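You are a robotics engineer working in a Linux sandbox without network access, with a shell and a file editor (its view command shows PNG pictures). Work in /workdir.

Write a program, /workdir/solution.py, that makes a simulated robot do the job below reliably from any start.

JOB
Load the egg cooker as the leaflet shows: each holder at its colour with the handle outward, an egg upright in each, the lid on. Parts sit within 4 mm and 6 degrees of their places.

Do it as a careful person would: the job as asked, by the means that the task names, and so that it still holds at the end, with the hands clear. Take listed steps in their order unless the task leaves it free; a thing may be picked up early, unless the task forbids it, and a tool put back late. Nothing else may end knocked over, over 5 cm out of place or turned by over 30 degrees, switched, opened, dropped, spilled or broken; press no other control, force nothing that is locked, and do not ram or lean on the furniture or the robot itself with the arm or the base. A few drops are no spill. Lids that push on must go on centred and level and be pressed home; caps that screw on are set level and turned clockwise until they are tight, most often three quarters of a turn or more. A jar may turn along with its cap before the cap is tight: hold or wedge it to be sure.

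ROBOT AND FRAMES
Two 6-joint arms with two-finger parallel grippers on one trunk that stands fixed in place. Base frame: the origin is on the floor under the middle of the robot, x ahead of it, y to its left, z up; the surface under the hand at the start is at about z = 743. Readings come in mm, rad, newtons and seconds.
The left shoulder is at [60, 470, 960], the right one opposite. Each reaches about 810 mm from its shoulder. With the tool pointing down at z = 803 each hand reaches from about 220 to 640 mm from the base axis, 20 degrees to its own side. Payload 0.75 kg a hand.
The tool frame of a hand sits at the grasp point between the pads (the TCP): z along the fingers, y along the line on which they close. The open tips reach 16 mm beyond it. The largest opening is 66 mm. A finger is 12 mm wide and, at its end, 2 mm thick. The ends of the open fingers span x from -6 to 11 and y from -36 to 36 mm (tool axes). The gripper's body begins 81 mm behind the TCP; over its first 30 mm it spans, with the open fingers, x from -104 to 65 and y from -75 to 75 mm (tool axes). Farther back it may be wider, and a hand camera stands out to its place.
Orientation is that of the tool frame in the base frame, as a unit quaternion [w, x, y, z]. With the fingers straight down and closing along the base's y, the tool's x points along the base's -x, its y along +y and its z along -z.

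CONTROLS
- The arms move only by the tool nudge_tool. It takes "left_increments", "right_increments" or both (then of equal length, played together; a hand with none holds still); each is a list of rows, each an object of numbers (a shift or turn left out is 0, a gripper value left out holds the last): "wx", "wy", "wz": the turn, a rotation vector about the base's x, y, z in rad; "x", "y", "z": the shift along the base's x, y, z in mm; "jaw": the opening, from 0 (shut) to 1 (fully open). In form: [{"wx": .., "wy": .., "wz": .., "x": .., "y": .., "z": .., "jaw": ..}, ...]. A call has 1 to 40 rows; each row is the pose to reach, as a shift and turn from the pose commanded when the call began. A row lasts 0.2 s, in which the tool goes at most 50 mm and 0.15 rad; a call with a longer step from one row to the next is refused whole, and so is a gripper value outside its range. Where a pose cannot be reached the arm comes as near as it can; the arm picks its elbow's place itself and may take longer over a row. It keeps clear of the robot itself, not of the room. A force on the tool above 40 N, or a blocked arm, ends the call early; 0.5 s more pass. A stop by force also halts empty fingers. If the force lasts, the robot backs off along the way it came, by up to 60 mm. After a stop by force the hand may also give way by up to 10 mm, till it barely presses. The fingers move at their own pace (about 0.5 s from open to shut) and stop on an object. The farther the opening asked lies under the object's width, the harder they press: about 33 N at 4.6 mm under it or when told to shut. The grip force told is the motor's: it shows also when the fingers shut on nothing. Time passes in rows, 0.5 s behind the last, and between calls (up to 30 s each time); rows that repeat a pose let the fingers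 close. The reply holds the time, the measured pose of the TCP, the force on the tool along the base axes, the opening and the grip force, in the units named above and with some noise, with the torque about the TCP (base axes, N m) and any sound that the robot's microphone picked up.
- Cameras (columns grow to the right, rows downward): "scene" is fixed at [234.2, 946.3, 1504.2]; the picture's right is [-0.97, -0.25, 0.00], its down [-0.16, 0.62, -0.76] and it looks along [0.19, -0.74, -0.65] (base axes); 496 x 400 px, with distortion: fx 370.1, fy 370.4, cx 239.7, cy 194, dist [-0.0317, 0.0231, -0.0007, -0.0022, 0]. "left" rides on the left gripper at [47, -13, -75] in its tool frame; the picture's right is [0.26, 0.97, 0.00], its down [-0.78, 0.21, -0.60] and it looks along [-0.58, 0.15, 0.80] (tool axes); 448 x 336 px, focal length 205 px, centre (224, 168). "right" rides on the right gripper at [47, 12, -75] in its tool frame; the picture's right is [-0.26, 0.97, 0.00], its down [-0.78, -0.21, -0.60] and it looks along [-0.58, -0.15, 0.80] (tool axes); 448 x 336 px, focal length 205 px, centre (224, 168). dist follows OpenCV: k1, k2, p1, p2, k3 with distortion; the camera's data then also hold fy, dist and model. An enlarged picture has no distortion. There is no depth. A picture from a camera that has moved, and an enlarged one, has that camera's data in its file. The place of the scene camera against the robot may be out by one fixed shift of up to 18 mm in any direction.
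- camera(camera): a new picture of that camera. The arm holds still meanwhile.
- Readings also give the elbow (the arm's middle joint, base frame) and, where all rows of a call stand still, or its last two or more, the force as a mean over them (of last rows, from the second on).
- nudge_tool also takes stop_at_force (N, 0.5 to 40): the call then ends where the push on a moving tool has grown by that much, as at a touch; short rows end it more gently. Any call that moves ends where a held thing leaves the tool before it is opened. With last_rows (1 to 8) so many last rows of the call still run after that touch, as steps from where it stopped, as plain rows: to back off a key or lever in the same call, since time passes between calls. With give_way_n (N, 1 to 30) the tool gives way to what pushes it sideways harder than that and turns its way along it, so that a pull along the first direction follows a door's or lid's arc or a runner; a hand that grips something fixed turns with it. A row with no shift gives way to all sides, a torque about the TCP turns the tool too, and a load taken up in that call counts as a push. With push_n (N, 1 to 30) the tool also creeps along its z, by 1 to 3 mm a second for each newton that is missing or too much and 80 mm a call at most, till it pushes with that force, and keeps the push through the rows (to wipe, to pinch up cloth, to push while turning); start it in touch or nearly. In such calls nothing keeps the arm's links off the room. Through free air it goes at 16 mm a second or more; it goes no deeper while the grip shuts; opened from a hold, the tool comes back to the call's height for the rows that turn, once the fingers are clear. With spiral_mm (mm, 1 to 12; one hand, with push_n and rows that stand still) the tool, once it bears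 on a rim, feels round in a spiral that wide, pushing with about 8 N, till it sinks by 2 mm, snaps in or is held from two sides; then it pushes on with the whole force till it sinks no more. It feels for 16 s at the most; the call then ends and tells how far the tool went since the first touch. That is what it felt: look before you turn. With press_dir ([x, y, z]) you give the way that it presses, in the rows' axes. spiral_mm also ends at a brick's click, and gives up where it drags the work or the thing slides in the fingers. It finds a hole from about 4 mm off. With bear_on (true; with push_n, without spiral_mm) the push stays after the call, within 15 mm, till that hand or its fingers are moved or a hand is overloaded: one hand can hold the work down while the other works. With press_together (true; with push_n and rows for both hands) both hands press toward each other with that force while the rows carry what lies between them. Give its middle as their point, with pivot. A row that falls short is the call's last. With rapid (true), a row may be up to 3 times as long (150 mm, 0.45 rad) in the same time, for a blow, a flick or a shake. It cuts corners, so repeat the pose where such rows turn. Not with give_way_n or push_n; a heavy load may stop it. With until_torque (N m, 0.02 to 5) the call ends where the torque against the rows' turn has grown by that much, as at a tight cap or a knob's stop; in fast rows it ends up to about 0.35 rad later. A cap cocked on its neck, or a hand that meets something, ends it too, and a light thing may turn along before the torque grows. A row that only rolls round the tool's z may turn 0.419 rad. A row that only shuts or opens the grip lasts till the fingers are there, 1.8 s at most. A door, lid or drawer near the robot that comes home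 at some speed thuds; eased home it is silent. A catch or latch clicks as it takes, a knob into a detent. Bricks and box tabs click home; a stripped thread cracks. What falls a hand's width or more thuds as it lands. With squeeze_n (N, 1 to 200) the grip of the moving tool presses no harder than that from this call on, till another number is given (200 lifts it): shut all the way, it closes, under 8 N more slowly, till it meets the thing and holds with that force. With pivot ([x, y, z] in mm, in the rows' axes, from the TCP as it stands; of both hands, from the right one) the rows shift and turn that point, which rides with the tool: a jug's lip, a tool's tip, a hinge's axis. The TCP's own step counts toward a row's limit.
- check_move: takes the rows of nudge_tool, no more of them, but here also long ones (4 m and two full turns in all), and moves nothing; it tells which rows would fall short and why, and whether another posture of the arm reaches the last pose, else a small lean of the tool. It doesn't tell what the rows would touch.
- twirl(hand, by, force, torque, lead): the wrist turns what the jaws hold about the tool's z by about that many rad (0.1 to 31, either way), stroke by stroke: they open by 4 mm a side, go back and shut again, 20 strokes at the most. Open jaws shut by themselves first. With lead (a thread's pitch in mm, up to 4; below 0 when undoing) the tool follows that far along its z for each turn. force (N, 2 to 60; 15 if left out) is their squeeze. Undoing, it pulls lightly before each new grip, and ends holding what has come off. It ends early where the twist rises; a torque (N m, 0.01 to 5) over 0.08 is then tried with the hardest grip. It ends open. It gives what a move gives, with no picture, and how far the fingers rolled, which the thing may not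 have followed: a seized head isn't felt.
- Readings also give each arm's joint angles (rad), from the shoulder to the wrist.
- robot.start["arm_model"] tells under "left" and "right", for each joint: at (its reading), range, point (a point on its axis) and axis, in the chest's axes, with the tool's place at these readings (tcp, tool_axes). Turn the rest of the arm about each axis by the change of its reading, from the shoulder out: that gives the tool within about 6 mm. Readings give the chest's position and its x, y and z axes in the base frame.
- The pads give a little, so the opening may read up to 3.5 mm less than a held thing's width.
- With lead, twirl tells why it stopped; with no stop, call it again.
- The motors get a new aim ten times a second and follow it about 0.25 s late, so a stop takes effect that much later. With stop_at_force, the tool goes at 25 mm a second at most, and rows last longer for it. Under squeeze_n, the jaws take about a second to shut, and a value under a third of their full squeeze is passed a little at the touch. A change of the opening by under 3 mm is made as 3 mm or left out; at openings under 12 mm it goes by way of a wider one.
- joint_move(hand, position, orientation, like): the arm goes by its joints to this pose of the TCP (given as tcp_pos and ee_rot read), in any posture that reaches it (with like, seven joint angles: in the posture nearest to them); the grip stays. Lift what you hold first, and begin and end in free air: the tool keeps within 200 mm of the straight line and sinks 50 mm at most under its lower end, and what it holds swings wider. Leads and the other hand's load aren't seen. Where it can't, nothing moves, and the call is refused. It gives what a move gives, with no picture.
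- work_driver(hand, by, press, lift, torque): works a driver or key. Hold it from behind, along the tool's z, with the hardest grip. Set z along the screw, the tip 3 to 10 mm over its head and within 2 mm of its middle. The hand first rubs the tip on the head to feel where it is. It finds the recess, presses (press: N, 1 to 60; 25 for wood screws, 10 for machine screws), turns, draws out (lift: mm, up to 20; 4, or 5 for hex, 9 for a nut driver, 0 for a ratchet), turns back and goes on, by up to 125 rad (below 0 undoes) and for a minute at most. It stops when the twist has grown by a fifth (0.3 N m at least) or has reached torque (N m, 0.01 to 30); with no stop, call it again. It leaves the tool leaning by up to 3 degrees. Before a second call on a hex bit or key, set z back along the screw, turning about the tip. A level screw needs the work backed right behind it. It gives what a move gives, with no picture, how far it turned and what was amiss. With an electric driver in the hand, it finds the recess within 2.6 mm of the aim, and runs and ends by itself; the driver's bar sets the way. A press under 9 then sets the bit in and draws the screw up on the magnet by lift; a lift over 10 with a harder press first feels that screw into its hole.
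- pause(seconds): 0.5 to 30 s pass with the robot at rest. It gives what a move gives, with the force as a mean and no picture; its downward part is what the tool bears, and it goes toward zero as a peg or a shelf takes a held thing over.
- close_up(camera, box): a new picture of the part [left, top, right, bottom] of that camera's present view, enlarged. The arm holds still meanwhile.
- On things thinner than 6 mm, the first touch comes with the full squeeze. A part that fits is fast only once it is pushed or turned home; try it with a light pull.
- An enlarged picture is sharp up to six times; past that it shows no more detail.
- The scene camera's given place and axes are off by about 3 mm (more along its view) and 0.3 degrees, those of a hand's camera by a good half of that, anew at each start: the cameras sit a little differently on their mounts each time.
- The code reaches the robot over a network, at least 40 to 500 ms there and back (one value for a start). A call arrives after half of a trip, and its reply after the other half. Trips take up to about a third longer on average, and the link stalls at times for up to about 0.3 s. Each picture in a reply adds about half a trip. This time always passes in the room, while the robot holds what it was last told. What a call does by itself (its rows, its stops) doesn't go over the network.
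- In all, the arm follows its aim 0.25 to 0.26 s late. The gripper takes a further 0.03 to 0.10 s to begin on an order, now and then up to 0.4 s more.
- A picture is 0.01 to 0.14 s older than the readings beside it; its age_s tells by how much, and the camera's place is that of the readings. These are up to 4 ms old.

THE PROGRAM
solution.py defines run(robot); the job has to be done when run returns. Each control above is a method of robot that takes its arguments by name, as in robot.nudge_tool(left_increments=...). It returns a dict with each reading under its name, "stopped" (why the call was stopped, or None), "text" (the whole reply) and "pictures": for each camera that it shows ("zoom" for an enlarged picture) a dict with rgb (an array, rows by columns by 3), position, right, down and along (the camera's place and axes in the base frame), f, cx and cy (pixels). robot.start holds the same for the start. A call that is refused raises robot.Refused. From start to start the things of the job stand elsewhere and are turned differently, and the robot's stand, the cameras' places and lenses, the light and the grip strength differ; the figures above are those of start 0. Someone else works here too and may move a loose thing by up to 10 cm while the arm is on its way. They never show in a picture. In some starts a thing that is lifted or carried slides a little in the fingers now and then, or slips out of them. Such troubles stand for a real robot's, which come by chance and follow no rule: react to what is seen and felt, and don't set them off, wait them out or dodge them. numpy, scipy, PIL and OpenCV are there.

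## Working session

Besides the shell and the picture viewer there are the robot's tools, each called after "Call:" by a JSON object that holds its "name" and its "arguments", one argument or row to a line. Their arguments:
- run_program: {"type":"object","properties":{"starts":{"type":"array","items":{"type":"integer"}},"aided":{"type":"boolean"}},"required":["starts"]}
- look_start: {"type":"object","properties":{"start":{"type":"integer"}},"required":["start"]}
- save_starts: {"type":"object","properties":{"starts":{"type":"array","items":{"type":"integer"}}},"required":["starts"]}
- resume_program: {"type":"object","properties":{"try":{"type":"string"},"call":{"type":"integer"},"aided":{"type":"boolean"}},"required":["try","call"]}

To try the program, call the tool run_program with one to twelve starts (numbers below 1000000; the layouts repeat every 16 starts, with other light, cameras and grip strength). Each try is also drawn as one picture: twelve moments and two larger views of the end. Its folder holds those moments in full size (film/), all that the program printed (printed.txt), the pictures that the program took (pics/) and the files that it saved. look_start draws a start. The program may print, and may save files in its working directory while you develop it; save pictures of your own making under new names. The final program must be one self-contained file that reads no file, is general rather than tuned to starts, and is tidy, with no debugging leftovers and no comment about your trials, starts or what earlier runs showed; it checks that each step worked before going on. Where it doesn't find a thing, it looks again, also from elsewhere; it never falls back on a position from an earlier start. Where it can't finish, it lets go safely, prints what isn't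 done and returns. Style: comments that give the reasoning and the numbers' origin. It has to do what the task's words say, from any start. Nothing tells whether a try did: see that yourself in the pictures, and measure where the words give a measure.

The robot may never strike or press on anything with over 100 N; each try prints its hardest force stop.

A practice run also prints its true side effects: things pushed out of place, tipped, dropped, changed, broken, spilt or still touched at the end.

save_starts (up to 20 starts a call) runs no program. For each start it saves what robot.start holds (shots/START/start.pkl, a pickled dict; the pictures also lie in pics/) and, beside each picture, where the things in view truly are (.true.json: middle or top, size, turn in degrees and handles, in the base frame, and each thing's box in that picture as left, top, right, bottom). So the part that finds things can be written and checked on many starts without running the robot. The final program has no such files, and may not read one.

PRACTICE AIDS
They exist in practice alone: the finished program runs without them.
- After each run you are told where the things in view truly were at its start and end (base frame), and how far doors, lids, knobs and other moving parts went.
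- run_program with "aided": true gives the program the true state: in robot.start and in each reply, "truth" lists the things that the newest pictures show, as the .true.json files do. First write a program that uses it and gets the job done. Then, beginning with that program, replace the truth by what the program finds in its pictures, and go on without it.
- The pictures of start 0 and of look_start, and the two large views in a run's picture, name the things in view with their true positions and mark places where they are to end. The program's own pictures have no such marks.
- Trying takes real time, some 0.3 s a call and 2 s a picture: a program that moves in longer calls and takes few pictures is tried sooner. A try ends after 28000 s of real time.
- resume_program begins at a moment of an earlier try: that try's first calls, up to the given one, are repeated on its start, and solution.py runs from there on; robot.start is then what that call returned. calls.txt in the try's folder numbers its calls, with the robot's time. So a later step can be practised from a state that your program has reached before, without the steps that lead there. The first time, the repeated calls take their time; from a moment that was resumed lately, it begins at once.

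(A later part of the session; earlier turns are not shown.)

```bash
cd /workdir; ls; ls dev | head -80; wc -l parts/*; cat parts/2_shapes.py | head -120
```

```text
build.py
dev
mont.py
parts
parts_v1
parts_v10
parts_v11
parts_v12
parts_v13
parts_v14
parts_v2
parts_v3
parts_v4
parts_v5
parts_v6
parts_v7
parts_v8
parts_v9
pics
runs
shots
solution.py
start0
v
b_diag.py
base0.py
base1.py
brief.sh
cal.pkl
col1.py
col2.py
cookers.pkl
cookers2.pkl
corner.py
corner2.py
corner3.py
corner4.py
creep.py
creep2.py
drift.py
ed.py
eggfric.py
eggg.py
eggs.py
f1.py
f15.py
f15b.py
f2.py
fall1.py
far1.py
far2.py
far3.py
far4.py
far5.py
final_046.py
final_058.py
final_065.py
fit1.py
fit2.py
fit3.py
fit4.py
fit5.py
fit6.py
fit7.py
g2.py
gath.py
gr.py
gridm1.py
gridm2.py
gridm3.py
gridm4.py
gridpics.pkl
hand.py
l7.py
layouts.py
lib.py
lib_old.py
ly.py
m1.py
m2.py
m3.py
m4.py
m5.py
m6.py
m7.py
mkresume.py
mv1.py
noway.py
off1.py
off10.py
off11.py
off12.py
off13.py
off14.py
off15.py
off16.py
off17.py
off18.py
off19.py
off2.py
off3.py
off4.py
off5.py
off6.py
    94 parts/1_geometry.py
   294 parts/2_shapes.py
   236 parts/3_vision.py
   362 parts/4_belief.py
   265 parts/5_arm.py
   455 parts/6_plan.py
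   205 parts/7_look.py
   295 parts/8_transfer.py
   274 parts/9_job.py
   114 parts/debug.py
  2594 total
# -------------------------------------------------------------------------------------- shapes
# An edge sample is nine numbers: its place, its direction and the way to its brighter side
# (zero where that depends on the light).  All sizes were measured in enlarged pictures.

def line(start, end, count, bright=(0, 0, 0)):
    start, end = np.array(start, float), np.array(end, float)
    places = start + np.outer((np.arange(count) + 0.5) / count, end - start)
    return np.c_[places, np.tile(np.r_[unit(end - start), bright], (count, 1))]


def rectangle(x, y, z, half_x, half_y, spacing, inside=0):
    """A level rectangle; `inside` is 1 if it is brighter than what surrounds it, -1 if darker."""
    count_x, count_y = (max(1, round(2 * half / spacing)) for half in (half_x, half_y))
    edges = []
    for side in SIDES:
        at_x, at_y = x + side * half_x, y + side * half_y
        edges += [line((x - half_x, at_y, z), (x + half_x, at_y, z), count_x,
                       (0, -side * inside, 0)),
                  line((at_x, y - half_y, z), (at_x, y + half_y, z), count_y,
                       (-side * inside, 0, 0))]
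    return np.vstack(edges)


def circle(x, y, z, radius, count, inside=0):
    angle = (np.arange(count) + 0.5) * 2 * np.pi / count
    out = np.c_[np.cos(angle), np.sin(angle), np.zeros(count)]
    return np.c_[(x, y, z) + radius * out, np.cross((0, 0, 1), out), -inside * out]


def box(x, y, half_x, half_y, bottom, top):
    return x - half_x, y - half_y, bottom, x + half_x, y + half_y, top


def box_skin(corners, spacing):
    """Points that cover the surface of a box."""
    low, high = np.array(corners[:3], float), np.array(corners[3:], float)
    points = lattice(*(np.linspace(a, b, int(np.ceil((b - a) / spacing)) + 1)
                       for a, b in zip(low, high)))
    return points[(np.isclose(points, low) | np.isclose(points, high)).any(1)]


def turned_body(radii, heights):
    """The farthest point in given directions of a convex body that is round about z."""
    def farthest(directions):
        level = norm(directions[:, :2], axis=1)
        best = (np.outer(level, radii) + np.outer(directions[:, 2], heights)).argmax(1)
        return np.c_[unit(directions[:, :2]) * np.take(radii, best)[:, None],
                     np.take(heights, best)]
    return farthest


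def silhouette(farthest, count, eye):
    """Evenly spread edge samples on the outline of a convex body as seen from `eye`."""
    sight = unit(farthest(np.array([[1.0, 1, 1], [-1, -1, -1]])).mean(0) - eye)
    across = unit(np.cross(sight, np.eye(3)[np.abs(sight).argmin()]))
    angle = np.arange(48) * 2 * np.pi / 48
    fan = np.outer(np.cos(angle), across) + np.outer(np.sin(angle), np.cross(sight, across))
    normals = fan
    for _ in range(2):  # in perspective the grazing rays spread, and the normals lean with them
        rays = farthest(normals) - eye
        normals = unit(fan - np.outer((rays * fan).sum(1) / (rays @ sight), sight))
    corners = farthest(normals)
    chords = np.roll(corners, -1, 0) - corners
    lengths = norm(np.cross(chords, sight), axis=1) + 1e-9
    run = np.r_[0, np.cumsum(lengths)]
    wanted = (np.arange(count) + 0.5) / count * run[-1]
    index = np.searchsorted(run, wanted) - 1
    places = corners[index] + chords[index] * ((wanted - run[index]) / lengths[index])[:, None]
    along = unit(np.cross((normals + np.roll(normals, -1, 0))[index], places - eye))
    return np.c_[places, along, np.zeros((count, 3))]


class Shape:
    """What a kind of thing looks like (edges, one curved body) and fills (boxes, balls)."""

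    def __init__(self, edges=(), boxes=(), balls=(), curved=None, period=2 * np.pi, clear=False,
                 toppled=(), leaning=(), spacing=13):
        self.edges = np.vstack(list(edges) + [np.zeros((0, 9))])
        self.boxes = np.array(boxes, float).reshape(-1, 6)
        self.balls = np.array(balls, float).reshape(-1, 4)
        self.curved = curved    # its farthest-point function and its number of samples
        self.period = period    # the turn about z after which it looks the same; 0 if round
        self.clear = clear      # whether it hides none of its own edges
        directions = unit(box_skin((-1, -1, -1, 1, 1, 1), 0.7))
        self.skin = np.vstack([box_skin(corners, spacing) for corners in self.boxes]
                              + [ball[:3] + ball[3] * directions for ball in self.balls])
        self.low, self.high = self.skin.min(0), self.skin.max(0)
        self.corners = lattice(*zip(self.low, self.high))
        self.radius = norm(self.skin[:, :2], axis=1).max()
        # Its poses on a table: upright, then those after a fall; and those against a neighbour.
        self.rests = [np.eye(4)] + [self.grounded(turn) for turn in toppled]
        self.leans = [self.grounded(turn) for turn in leaning]

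    def grounded(self, turn):
        skin = moved(turn, self.skin)
        return shift(*-skin[:, :2].mean(0), -skin[:, 2].min()) @ turn

    def seen_from(self, eye, stride=1):
        """The edge samples that the shape itself does not hide."""
        edges = self.edges[::stride]
        if not self.clear:
            edges = edges[~self.hides(edges[:, :3], eye, -0.15)]
        return np.vstack([edges, silhouette(*self.curved, eye)[::stride]]) if self.curved else edges

    def hides(self, points, eye, grown):
        """Whether the shape, grown by so much, lies between each point and the eye."""
        rays = (eye - points)[:, None] + 1e-9
        near = (self.boxes[:, :3] - grown - points[:, None]) / rays
        far = (self.boxes[:, 3:] + grown - points[:, None]) / rays
        enter, leave = np.minimum(near, far).max(2), np.maximum(near, far).min(2)
        to_ball = self.balls[:, :3] - points[:, None]
        share = np.clip((to_ball * rays).sum(2) / (rays * rays).sum(2), 0, 1)
        miss = norm(to_ball - share[..., None] * rays, axis=2)
        return (((enter < leave) & (leave > 0) & (enter < 1)).any(1)
                | (miss < self.balls[:, 3] + grown).any(1))

    def distance(self, points):
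        """How far each point is from the solid; below zero inside it."""
        nearest = np.full(len(points), np.inf, np.float32)
        columns = np.ascontiguousarray(points.T, np.float32)
```

```bash
cd /workdir; cat parts/6_plan.py
```

```text
# ------------------------------------------------------------------------------------ planning

def pinch(tips, width, azimuths, cost=0.0, beyond=0.0, leans=range(-78, 79, 6), rolls=(0,)):
    """Grasps round one place of the finger tips' middle: records of tool pose, width and cost.

    The fingers close along one of the `azimuths` and reach `beyond` that place.  The tool leans
    about the closing line by one of the `leans`, and across it by one of the `rolls` (degrees).
    """
    azimuth, lean, roll = lattice(azimuths, leans, rolls).T * DEG
    grasps = np.zeros(len(lean), [("pose", float, (4, 4)), ("width", float), ("cost", float)])
    grasps["pose"] = (shift(*tips) @ about("z", azimuth) @ about("x", roll)
                      @ about("y", np.pi + lean) @ shift(z=beyond) @ shift(*-TIP))
    grasps["width"] = width
    grasps["cost"] = cost + np.minimum((np.c_[lean / 40, roll / 18] / DEG) ** 2, 4).sum(1)
    return grasps


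def egg_pinch(short, roll):
    """Grasps of an egg whose finger tips end so many mm short of its waist, if they hold.

    At the upper tip the shell slopes by 2.1 degrees a mm and by nearly half the roll.  The pads'
    friction bears a slope of about 25 degrees, and an egg that slides in them comes nearer to that.
    """
    slope = 2.1 * (short - 3) + 0.45 * abs(roll)
    width = 43 + (roll / 20) ** 2 - (short - 3) ** 2 / 20
    return pinch((0, 0, EGG_WAIST + short / 2), width, [0] if slope < 21.5 else [],
                 1.5 + (slope / 6) ** 2, -short / 2, range(-48, 61, 6), [roll])


def by_the_tips(shape, pinches):
    """Those of the grasps in which nothing but the finger tips touches the thing."""
    grasps = np.concatenate(pinches)
    skin = moved(grasps["pose"], hand_skin(grasps["width"] + 10))
    return grasps[shape.distance(skin.reshape(-1, 3)).reshape(len(grasps), -1).min(1) > 1.5]


def hooks(shape, opening):
    """Poses, from a standing shape, of the part that serves as a rake for it.

    A holder is laid over: a corner of its base dips 8 mm into the opening, and all else stays
    clear.  An egg would roll away, so a corner cell of the grid comes down round it instead.
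    """
    if shape is EGG:
        azimuth, side = lattice(np.arange(0, 360, 15) * DEG, SIDES).T
        return about("z", azimuth) @ shift(COLUMNS[0], side * ROW, EGG.high[2] - RAKE_DEPTH[GRID])
    past, *angles = lattice((-12, 9), np.arange(0, 360, 12), (85, 72), np.arange(45, 360, 90)).T
    azimuth, tilt, roll = np.array(angles) * DEG
    poses = (shift(*opening) @ about("z", azimuth) @ shift(0, past, -8) @ about("x", tilt)
             @ shift(y=np.hypot(25, 25)) @ about("z", roll))
    skin = np.vstack([box_skin(corners, 2) for corners in shape.boxes])
    skin = skin[(norm((skin - opening)[:, :2], axis=1) > RING_HOLE) & (skin[:, 2] > opening[2] - 3)]
    return [pose for pose in poses if HOLDER.distance(moved(inv(pose), skin)).min() > 2.5]


OPENINGS = {HOLDER: lattice([0], [0], [RING]), GRID: lattice(COLUMNS, (-ROW, ROW), [GRID_WALL]),
            EGG: np.zeros((1, 3))}
GRASPS = {shape: by_the_tips(shape, pinches) for shape, pinches in {
    GUARD: [pinch((0, 0, 20), 4, [0]), pinch((0, 0, 22), 44, [90], 3)],
    GRID: [pinch((0, 0, 36), 4, [0]), pinch((0, 0, 40), 44, [90], 3, 4)]
    + [pinch((11 * side, 0, 41), 4, [0], 2) for side in SIDES],
    # A handle's broad faces give the safer hold: its narrow ones are mostly rounding.
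    HOLDER: [pinch(KNOB - (0, 0, 2), 12, [0, 180], 0, 4),
             pinch(KNOB - (0, 0, 2), 18, [90, 270], 1.5, 4)],
    LID: [pinch((0, 0, 24), 22, range(0, 180, 15), 0, 4)],
    EGG: [pinch((0, 0, EGG_WAIST), 43, [0], 0, 5),
          pinch((0, 0, EGG_WAIST + 1), 43, [0], 1, 2, range(-48, 49, 6), range(-12, 13, 6))],
}.items()}
# Spare grasps for tight spots: a grid by a pair of its walls; a holder by its plates, or its handle
# higher up or askew; an egg aslant and above its waist, or from its side if it lies.
SPARE_GRASPS = {shape: by_the_tips(shape, pinches) for shape, pinches in {
    GRID: [pinch((35 * side, 37, 14), 16, [90, 270], 6) for side in SIDES]
    + [pinch((68, 0, 14), 24, [0, 180], 6)],
    # Within 20 degrees of a handle's diagonal friction keeps it askew; near a face it turns square.
    HOLDER: [pinch((0, 0, RING - 1), 50, range(0, 360, 90), 5, 3, range(-180, 180, 10)),
             pinch(KNOB + (0, 0, 4), 12, [0, 180], 1.5, 4),
             pinch(KNOB + (0, 0, 4), 18, [90, 270], 3, 4), pinch(KNOB, 12, [-6, 6, 174, 186], 9, 4)]
    + [pinch(KNOB, 20, np.add((90, 270), skew), 4, 6, side * np.arange(48, 79, 6))
       for skew in (-32, -23, -14, 14, 23, 32) for side in SIDES]
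    + [pinch((17 * i, 17 * j, RING / 2), RING, [0], 2, 0, range(-180, 180, 12), (-90, 90))
       for i in SIDES for j in SIDES],
    EGG: [egg_pinch(short, roll) for short in (3, 6, 8.5, 10, 11.5) for roll in range(-36, 37, 3)]
    + [pinch((0, 0, EGG_WAIST + 1), 43, [0], cost, beyond, side * np.arange(66, 115, 8),
             range(-24, 25, 12)) for side in SIDES for cost, beyond in ((0, 1), (2, -4))],
}.items()}
RAKE_GRASPS = {HOLDER: GRASPS[HOLDER], GRID: np.concatenate([GRASPS[GRID], SPARE_GRASPS[GRID]])}
RAKE_DEPTH = {HOLDER: 8, GRID: 27}  # the grid comes down to near an egg's waist, but over the board
WIDE_GAP, NARROW_GAP = 24.0, 6.0    # fingers wider than a thing: with room enough, and at least
REGRASP = 2.5   # what setting a thing down and taking it anew costs in itself
NO_ROOM = 11.0  # what it costs if the hand just touches something


class Place:
    """Where a thing stands or is to stand, relative to the frame that carries it.

    The last `depth` mm of the way there are a close fit, whose mouth may be set off a little.
    Above them the thing keeps `aside`.  Once let go, it sinks by a further `drop`.
    """

    def __init__(self, shape, parent, local, depth=0.0, aside=(0, 0, 0)):
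        self.shape, self.parent, self.local, self.depth = shape, parent, local, depth
        self.in_cooker = is_of_cooker(parent)
        self.gap = NARROW_GAP * (1 if self.in_cooker else 2)
        self.mouth, self.aside, self.drop = np.zeros(3), parent.pose[:3, :3] @ aside, 0.0
        under = PEDESTAL.high[0] + 15 - moved(self.pose, shape.corners)[:, 0].min()
        self.aside[0] += max(under, 0)

    @property
    def pose(self):
        return self.parent.pose @ self.local

    @property
    def rest(self):
        return self.pose @ shift(z=-self.drop)

    def turns(self):
        """The turns about z with which the thing stands there just as well."""
        step = self.shape.period or (5 if self.in_cooker else 15) * DEG
        return about("z", np.arange(0, 359 * DEG, step))

    def error(self, thing):
        """How far the thing's middle is from its place there, in mm, and its turn in degrees."""
        middle = shift(z=self.shape.high[2] / 2)
        pose = inv(self.pose @ middle) @ thing.pose @ middle
        yaw = wrapped(yaw_of(pose), self.shape.period) if self.shape.period else 0
        return untwist(pose @ about("z", yaw - yaw_of(pose))) / doubt(1, 1, 1, 1)


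class Planner:
    """Chooses grasps and ways that the arms can reach and that keep clear of all known things."""

    def __init__(self, world, arms):
        self.world, self.arms = world, arms
        self.failures = []      # tool poses at which taking or leaving a thing went wrong
        self.ignored = []       # things that a plan supposes to be put aside already
        self.cleared = []       # points at which a thing has been in a rake's way

    def others(self, thing):
        return [other for other in self.world.things
                if thing not in (other, other.parent) and other not in self.ignored]

    def cruise(self):
        """The height at which things pass over all but the leaflet, even if not yet found.

        The margin is twice the centimetre by which a soft arm may hang below its command.
        """
        carried = next((arm.held for arm in self.arms if arm.held), None)
        tops = [thing.surroundings(0)[:, 2].max() for thing in self.others(carried)
                if thing.shape is not LEAFLET]
        unknown = HOLDER if self.world.all(LEAFLET) else LEAFLET
        return 22 + max(tops + [self.world.height + unknown.high[2]])

    def way_up(self, arm, tools, place):
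        """The tool poses along which a held thing leaves its place: [..., step, pose]."""
        first = place.depth + 10
        last = max(self.cruise() - place.pose[2, 3], first + 12)
        rises = np.r_[0, first, np.linspace(first + 8, last, 5)]
        aside = np.outer(rises > first, place.aside)
        poses = shift(aside[:, 0], aside[:, 1], rises) @ tools[..., None, :, :]
        poses[..., 2:, :, :] = arm.drawn_in(poses[..., 2:, :, :], REACH + (4 if arm.held else 0))
        return poses

    def way_back(self, arm, tools):
        """The tool poses along which the empty hand leaves a grasp: back, then up."""
        back = tools[..., None, :, :] @ shift(z=-np.array([0.0, 20, 45]))
        last = back[..., 2:, :, :]
        rise = np.maximum(self.cruise() + 20 - last[..., 2, 3], 20) * (0.4, 1)
        return np.concatenate([back, arm.drawn_in(shift(z=rise) @ last)], -3)

    def access(self, arm, thing, place, holds, widths):
        """The cost of taking or leaving the thing at the place: [turn, hold].

        A plan uses up the joints' reserve only as a last resort.  Once the thing is in the hand,
        that reserve is free, and so are 2 mm of the models' room.
        """
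        overdraft, least = (0, -3) if arm.held else (15, -1)
        tools = place.pose @ place.turns()[:, None] @ holds
        costs, others = np.full(tools.shape[:2], np.inf), self.others(thing)
        turn, hold = np.nonzero(arm.allows(arm.inverse(tools), 0.2))
        if not len(turn):
            return costs
        back, up = self.way_back(arm, tools[turn, hold]), self.way_up(arm, tools[turn, hold], place)
        joints = arm.inverse(np.concatenate([back, up], 1))
        gaps = np.repeat([place.gap, 0], [back.shape[1], up.shape[1]])
        room = np.where(arm.allows(joints, 0.2).all(1), 25.0, -np.inf)
        for step, gap in enumerate(gaps):
            alive = np.flatnonzero(room > least)
            for some in (alive[k:k + 400] for k in range(0, len(alive), 400)):  # to save memory
                room[some] = np.minimum(
                    room[some], arm.room(joints[some, step], widths[hold[some]] + gap, others))
        # Where the arm has to draw in as it lifts, the thing needs room beside its straight way.
        poses = up[:, 2:] @ inv(holds)[hold, None]
        sway = norm(poses[..., :2, 3] - place.pose[:2, 3] - place.aside[:2], axis=-1)
        check = (sway > 1) & (room > least)[:, None]
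        if check.any():
            check[check] = clearance(moved(poses[check], thing.shape.skin), others) < 6 + least
            room[check.any(1)] = -np.inf
        # The hand follows its path to within about 3 mm, so coming closer than 8 mm has a cost.  So
        # has a nearly straight elbow, with which the hand creeps by as much while the fingers work.
        risks = (np.maximum(8 - room, 0) / 3.6) ** 3 + (0.42 / (joints[:, 0, 2] - BEND + 1e-3)) ** 3
        risks += overdraft * ~arm.allows(joints).all(1)
        for failure in self.failures:   # a second try should differ by some 20 mm or 15 degrees
            apart = untwist(inv(failure) @ tools[turn, hold]) / doubt(20, 20, 15, 15)
            risks += 3 * (norm(apart, axis=1) < 1)
        costs[turn, hold] = np.where(room > least, risks, np.inf)
        return costs

    def options(self, thing, place, grasps):
        """The cost of each grasp at the place, and the best turn for it: [arm, grasp] each."""
        costs = np.array([self.access(arm, thing, place, grasps["pose"], grasps["width"])
                          for arm in self.arms])
        return costs.min(1) + grasps["cost"] / 2, costs.argmin(1)

    def grasps_for(self, thing, places):
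        """The usual grasps, and the best of the spare ones where the usual ones do poorly."""
        grasps, spare = GRASPS[thing.shape], SPARE_GRASPS.get(thing.shape)
        for place in places:
            if spare is not None and self.options(thing, place, grasps)[0].min() > 4:
                costs = self.options(thing, place, spare)[0].min(0)
                grasps = np.concatenate([grasps, spare[np.argsort(costs)[:30]]])
        return grasps

    def least_cost(self, thing, place):
        return self.options(thing, place, self.grasps_for(thing, [place]))[0].min()

    def widest_gap(self, arm, thing, tool, width):
        """How much wider than the thing the fingers have room to open at a grasp."""
        gaps, others = np.linspace(NARROW_GAP, WIDE_GAP, 7), self.others(thing)
        joints = arm.inverse(self.way_back(arm, tool)[:3])
        roomy = [arm.room(joints, width + gap, others).min() > 3 for gap in gaps]
        return max(gaps[np.logical_and.accumulate(roomy)], default=NARROW_GAP)

    def blindness(self, arm, shape, grasps):
        """A cost for each grasp in which the hand's camera sees too little to aim the thing."""
        if shape is EGG:    # it sits right before the camera in every grasp
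            return np.zeros(len(grasps))
        camera = arm.camera
        view = View(np.zeros((*camera.size[::-1], 3)), camera.focal, camera.centre, camera)
        arm.hide(view, grasps["width"][0])
        seen = [len(view.visible(shape, pose, [])) for pose in inv(grasps["pose"] @ camera.local)]
        return (np.maximum(90 - np.array(seen), 0) / 22) ** 2

    def free_spots(self, thing, near=None):
        """A few roomy spots on the table at which the thing can be set down and taken anew.

        Within 540 mm of a shoulder the hand can point straight down, and 60 mm leave it room.
        Spots `near` one arm keep free the small area in which the arms pass things to each other.
        """
        others, radius = self.others(thing), norm(thing.shape.high - thing.shape.low) / 2
        spots = lattice(np.arange(200, 620, 15), np.arange(-900, 901, 15), [self.world.height])
        spots = spots[np.abs(spots[:, 1] - self.world.centre) < 520]    # clear of the table's ends
        room = clearance(spots[:, None] + lattice([0], [0], (3, 20, 60, 100)), others, 200) - radius
        reaches = np.array([norm(spots[:, :2] - arm.shoulder[:2], axis=1) for arm in self.arms])
        # An oblong part fits a narrower gap in some turns.  Near a shoulder the hand has no room.
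        barred = (room < min(15, 100 - radius)) | (reaches.min(0) < 260)
        if near:
            reaches = reaches[[self.arms.index(near)]] + 200
            for grid in (other for other in others if other.shape is GRID and not other.in_cooker):
                for spot in self.free_spots(grid)[:1]:
                    barred |= norm(spots - spot, axis=1) < GRID.high[0] + radius
            for spot in self.cleared:
                barred |= norm(spots - spot, axis=1) < radius
        chosen = []
        for reach in [reaches.max(0)] * 3 + [reaches.min(0)] * 2:   # for both arms, then for either
            cost = (np.maximum(reach - 540, 0) + 2 * np.maximum(60 - room, 0)
                    + 0.05 * norm(spots - thing.pose[:3, 3], axis=1))
            cost[barred] = np.inf
            for spot in chosen:
                cost[norm(spots - spot, axis=1) < 55] = np.inf
            if np.isfinite(cost.min()):
                chosen.append(spots[cost.argmin()])
        return chosen

    def stops(self, thing, near=None):
        """Places on the table for the thing: upright, and lying too if it lies now."""
        rests, turns = thing.shape.rests, Place(thing.shape, thing.parent, thing.local).turns()
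        lying = max(rests, key=lambda rest: ((rest @ turns)[:, 2, :3] @ thing.pose[2, :3]).max())
        step = 10 if thing.shape is GRID else 30    # as a rake it may need one particular grasp
        for spot in self.free_spots(thing, near):
            for yaw in np.arange(0, 360, step) * DEG:
                upright = Place(thing.shape, self.world.table, flat(*spot[:2], 0, yaw))
                room = clearance(moved(upright.pose, thing.shape.skin), self.others(thing))
                if yaw < (thing.shape.period or 1e-3) and room > 20:
                    yield upright
                if lying is not rests[0]:
                    yield Place(thing.shape, self.world.table, upright.local @ lying)

    def first_leg(self, thing, start, goals):
        """How to take the thing next: the arm, the grasp, and a place on the way at which to set it
        down, or None if that grasp serves at all the goals."""
        grasps = self.grasps_for(thing, (start, goals[0]))
        taking, turns = self.options(thing, start, grasps)
        blind = [self.blindness(arm, thing.shape, grasps) for arm in self.arms]
        leaving = np.max([self.options(thing, goal, grasps)[0] for goal in goals], 0)
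        places, leaving = [None], leaving[None] + blind
        costs = taking + leaving
        for stop in self.stops(thing):
            if not costs.min() > taking.min() + leaving[0].min() + REGRASP + 1:
                break
            places.append(stop)
            leaving = np.vstack([leaving, self.options(thing, stop, grasps)[0][None]])
            onward = np.r_[0, np.full(len(places) - 1, np.inf)][:, None, None]
            for _ in range(3):  # the cost from each stop on, by way of up to three in all
                legs = leaving[1:] + (leaving + onward).min(0)
                onward[1:] = REGRASP + legs.min((1, 2), keepdims=True)
            costs = taking + leaving + onward
        if not np.isfinite(costs.min()):
            debug_say("no way", taking.min(1), leaving[0].min(1))  # DEBUG
            raise Trouble(f"no hand can bring the {thing} to its place")
        target, arm, index = np.unravel_index(costs.argmin(), costs.shape)
        grasp = grasps[index].copy()
        debug_plan(self, thing, taking, leaving, costs, places, target, arm, grasp)  # DEBUG
        grasp["pose"] = start.turns()[turns[arm, index]] @ grasp["pose"]
        return self.arms[arm], grasp, places[target]

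    def overreach(self, point):
        """By how much a point is beyond the 700 mm in which any grasp reaches it."""
        return min(norm(point - arm.shoulder) for arm in self.arms) - 700

    def needs_raking(self, thing):
        """Whether no hand can take the thing.  If one barely can, every second try is by rake."""
        limit = NO_ROOM if thing.tries and thing.tries % 2 == 0 else np.inf
        return (thing.shape in OPENINGS and thing.parent is self.world.table
                and self.least_cost(thing, Place(thing.shape, thing.parent, thing.local)) >= limit)

    def drags(self, thing, rake, hook, costs):
        """Straight ways on which a hooked rake draws the thing nearer: the rake's places along
        each, and its cost by [arm, grasp], given the `costs` of hooking."""
        shape, others = thing.shape, [other for other in self.others(thing) if other is not rake]
        handle = shape.skin[shape.skin[:, 2] == shape.high[2]].mean(0, keepdims=True)
        both, kind = np.vstack([shape.skin, moved(hook, rake.shape.skin)]), rake.shape
        if clearance(moved(thing.pose @ hook, kind.skin), others) < 4:
            return
        for heading in about("z", np.arange(0, 360, 15) * DEG)[:, :3, 0]:
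            steps, worst = shift(*np.outer(heading, np.arange(0, 211, 30))), costs
            places = [Place(kind, thing, step @ hook, RAKE_DEPTH[kind]) for step in steps]
            left = [max(self.overreach(point), 0) for point in moved(thing.pose @ steps, handle)]
            for k in range(1, len(steps)):
                if (left[k] >= left[k - 1] or worst.min() == np.inf
                        or clearance(moved(thing.pose @ steps[k], both), others) < 7):
                    break
                worst = np.maximum(worst, self.options(rake, places[k], RAKE_GRASPS[kind])[0])
                if shape is not EGG or left[k] < 50:    # an egg topples, so one pull has to do
                    yield places[:k + 1], worst + left[k] / 5 + k / 2

    def best_drag(self, thing):
        """The least cost of raking the thing nearer, and the rake and its places for that."""
        kind = GRID if thing.shape is EGG else HOLDER
        grasps, least, plan = RAKE_GRASPS[kind], np.inf, None
        blind = np.array([self.blindness(arm, kind, grasps) for arm in self.arms])
        opening = min(OPENINGS[thing.shape], key=lambda at: self.overreach(moved(thing.pose, at)))
        on_bare_table = tilt_of(thing.pose) < 5 * DEG and thing.local[2, 3] < EGG_IN_BOARD / 2
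        usable = hooks(thing.shape, opening) if on_bare_table else []
        for rake in self.world.all(kind):
            if rake is thing or rake.in_cooker:
                continue
            taking = blind      # the one grid has to serve, however it may have to be fetched
            if kind is HOLDER:
                taking = blind + self.options(rake, Place(kind, rake.parent, rake.local), grasps)[0]
            for hook in usable:
                hooking = self.options(rake, Place(kind, thing, hook, RAKE_DEPTH[kind]), grasps)[0]
                if (hooking + taking).min() < least - 3:
                    for places, costs in self.drags(thing, rake, hook, hooking):
                        if (costs + taking).min() < least:
                            least, plan = (costs + taking).min(), (rake, places)
            debug_say("raking", rake, least)  # DEBUG
        return least, plan

    def in_the_way(self, thing):
        """The small things within a rake's length of the arm's way to the thing, nearest first."""
        shoulder = min((arm.shoulder for arm in self.arms), key=lambda at: norm(at - thing.middle))
        way = np.linspace(thing.middle, (thing.middle + shoulder) / 2, 9)
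        for other in sorted(self.others(thing), key=lambda other: norm(other.middle - way[1])):
            if (other.shape in (HOLDER, thing.shape) and other.parent is self.world.table
                    and norm(way - other.middle, axis=1).min() < 2 * GRID.high[0]):
                # Only for an egg's sake is a holder raked, so that no two wait for each other.
                if (thing.shape, other.shape) == (EGG, HOLDER) or not self.needs_raking(other):
                    yield other

    def raking(self, thing):
        """How to get at a thing that no hand can take: a rake, and the places along which it goes.

        If a neighbour makes that dearer than putting it aside would be: that one, and no places.
        """
        actual, plan = self.best_drag(thing)
        self.ignored = list(self.in_the_way(thing))
        cost = self.best_drag(thing)[0]
        while self.ignored and cost + 2 * REGRASP < actual:
            other = self.ignored.pop()
            cost, without = self.best_drag(thing)[0], cost
            # One that has been moved already has the best spot there was, so it is slower to go.
            if cost > without + 2 * REGRASP + NO_ROOM * other.tries:
                self.cleared.append(other.pose[:3, 3])
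                plan = other, []
                break
        self.ignored = []
        if not plan:
            raise Trouble(f"no hand can get at the {thing}")
        return plan

    def route(self, arm, goal):
        """Joint angles to pass on the way to `goal`, so that the hand and its load stay clear.

        Higher and more folded ways are tried until one has 18 mm of room, since a fast move trails
        its command and cuts corners, or as much room as its ends have.
        """
        others, ends = self.others(arm.held), np.array([arm.joints, goal])
        routes = [[arm.joints, goal]]
        for rise, reach in lattice((30, 70, 130), (REACH, 520, 440)):
            raised = arm.inverse(arm.drawn_in(shift(z=rise) @ arm.forward(ends)[0], reach))
            routes.append([arm.joints, *np.clip(raised, LOWEST + RESERVE, HIGHEST - RESERVE), goal])
        rooms = []
        for route in routes:
            joints = np.vstack([np.linspace(a, b, 3 + int(np.abs(b - a) @ (30, 30, 25, 12, 12, 6)))
                                for a, b in zip(route, route[1:])])
            room = arm.room(joints, FULL_OPENING, others)
            if arm.held:
                skin = moved(arm.forward(joints)[0] @ arm.held.local, arm.held.shape.skin)
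                room = np.minimum.reduce([room, clearance(skin, others),
                                          skin[..., 2].min(1) - self.world.height])
            rooms.append(room.min())
            if rooms[-1] > min(18, room[0] - 2, room[-1] - 2):
                return route[1:]
        if max(rooms) < 4:
            raise Trouble(f"the {arm.side} arm has no clear way")
        return routes[int(np.argmax(rooms))][1:]

    def viewpoints(self, arm, point):
        """Safe joint angles at which the hand's camera sees the point above its fingers."""
        azimuth, lean, roll, distance = lattice(
            np.arange(0, 360, 30) * DEG, np.array([12, 28, 44, 58]) * DEG,
            np.arange(0, 360, 45) * DEG, (240, 330, 440)).T
        eyes = shift(*point) @ about("z", azimuth) @ about("y", np.pi - lean) @ shift(z=-distance)
        tools = eyes @ about("z", roll) @ about("x", -20 * DEG) @ inv(arm.camera.local)
        joints = arm.inverse(tools)
        x, y, z = tools[:, :3, 3].T     # the hand stays over the table and away from its shoulder
        good = (arm.allows(joints) & (z > self.cruise() + 40) & (tools[:, 2, 2] < -0.5) & (x > 200)
                & (np.abs(y) < 680) & (norm(tools[:, :2, 3] - arm.shoulder[:2], axis=1) > 220))
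        if good.any():
            good[good] = arm.room(joints[good], FULL_OPENING, self.world.things) >= 25
        for thing in self.world.all(COOKER) + self.world.all(LEAFLET):
            back = inv(thing.pose)
            good &= ~thing.shape.hides(moved(back, eyes[:, :3, 3]), moved(back, point)[0], 0)
        costs = distance / 100 + 3 * lean + np.abs(joints[:, 5]) / 2
        return joints[good][np.argsort(costs[good], kind="stable")]

    def park(self, but=None):
        for arm in self.arms:
            if arm is not but and norm(arm.joints - arm.parked) > 0.3:
                arm.follow(self.route(arm, arm.parked), 36)

    def travel(self, arm, joints, opening=None):
        self.park(but=arm)
        arm.follow(self.route(arm, joints), 25 if arm.held else 36, opening)
```

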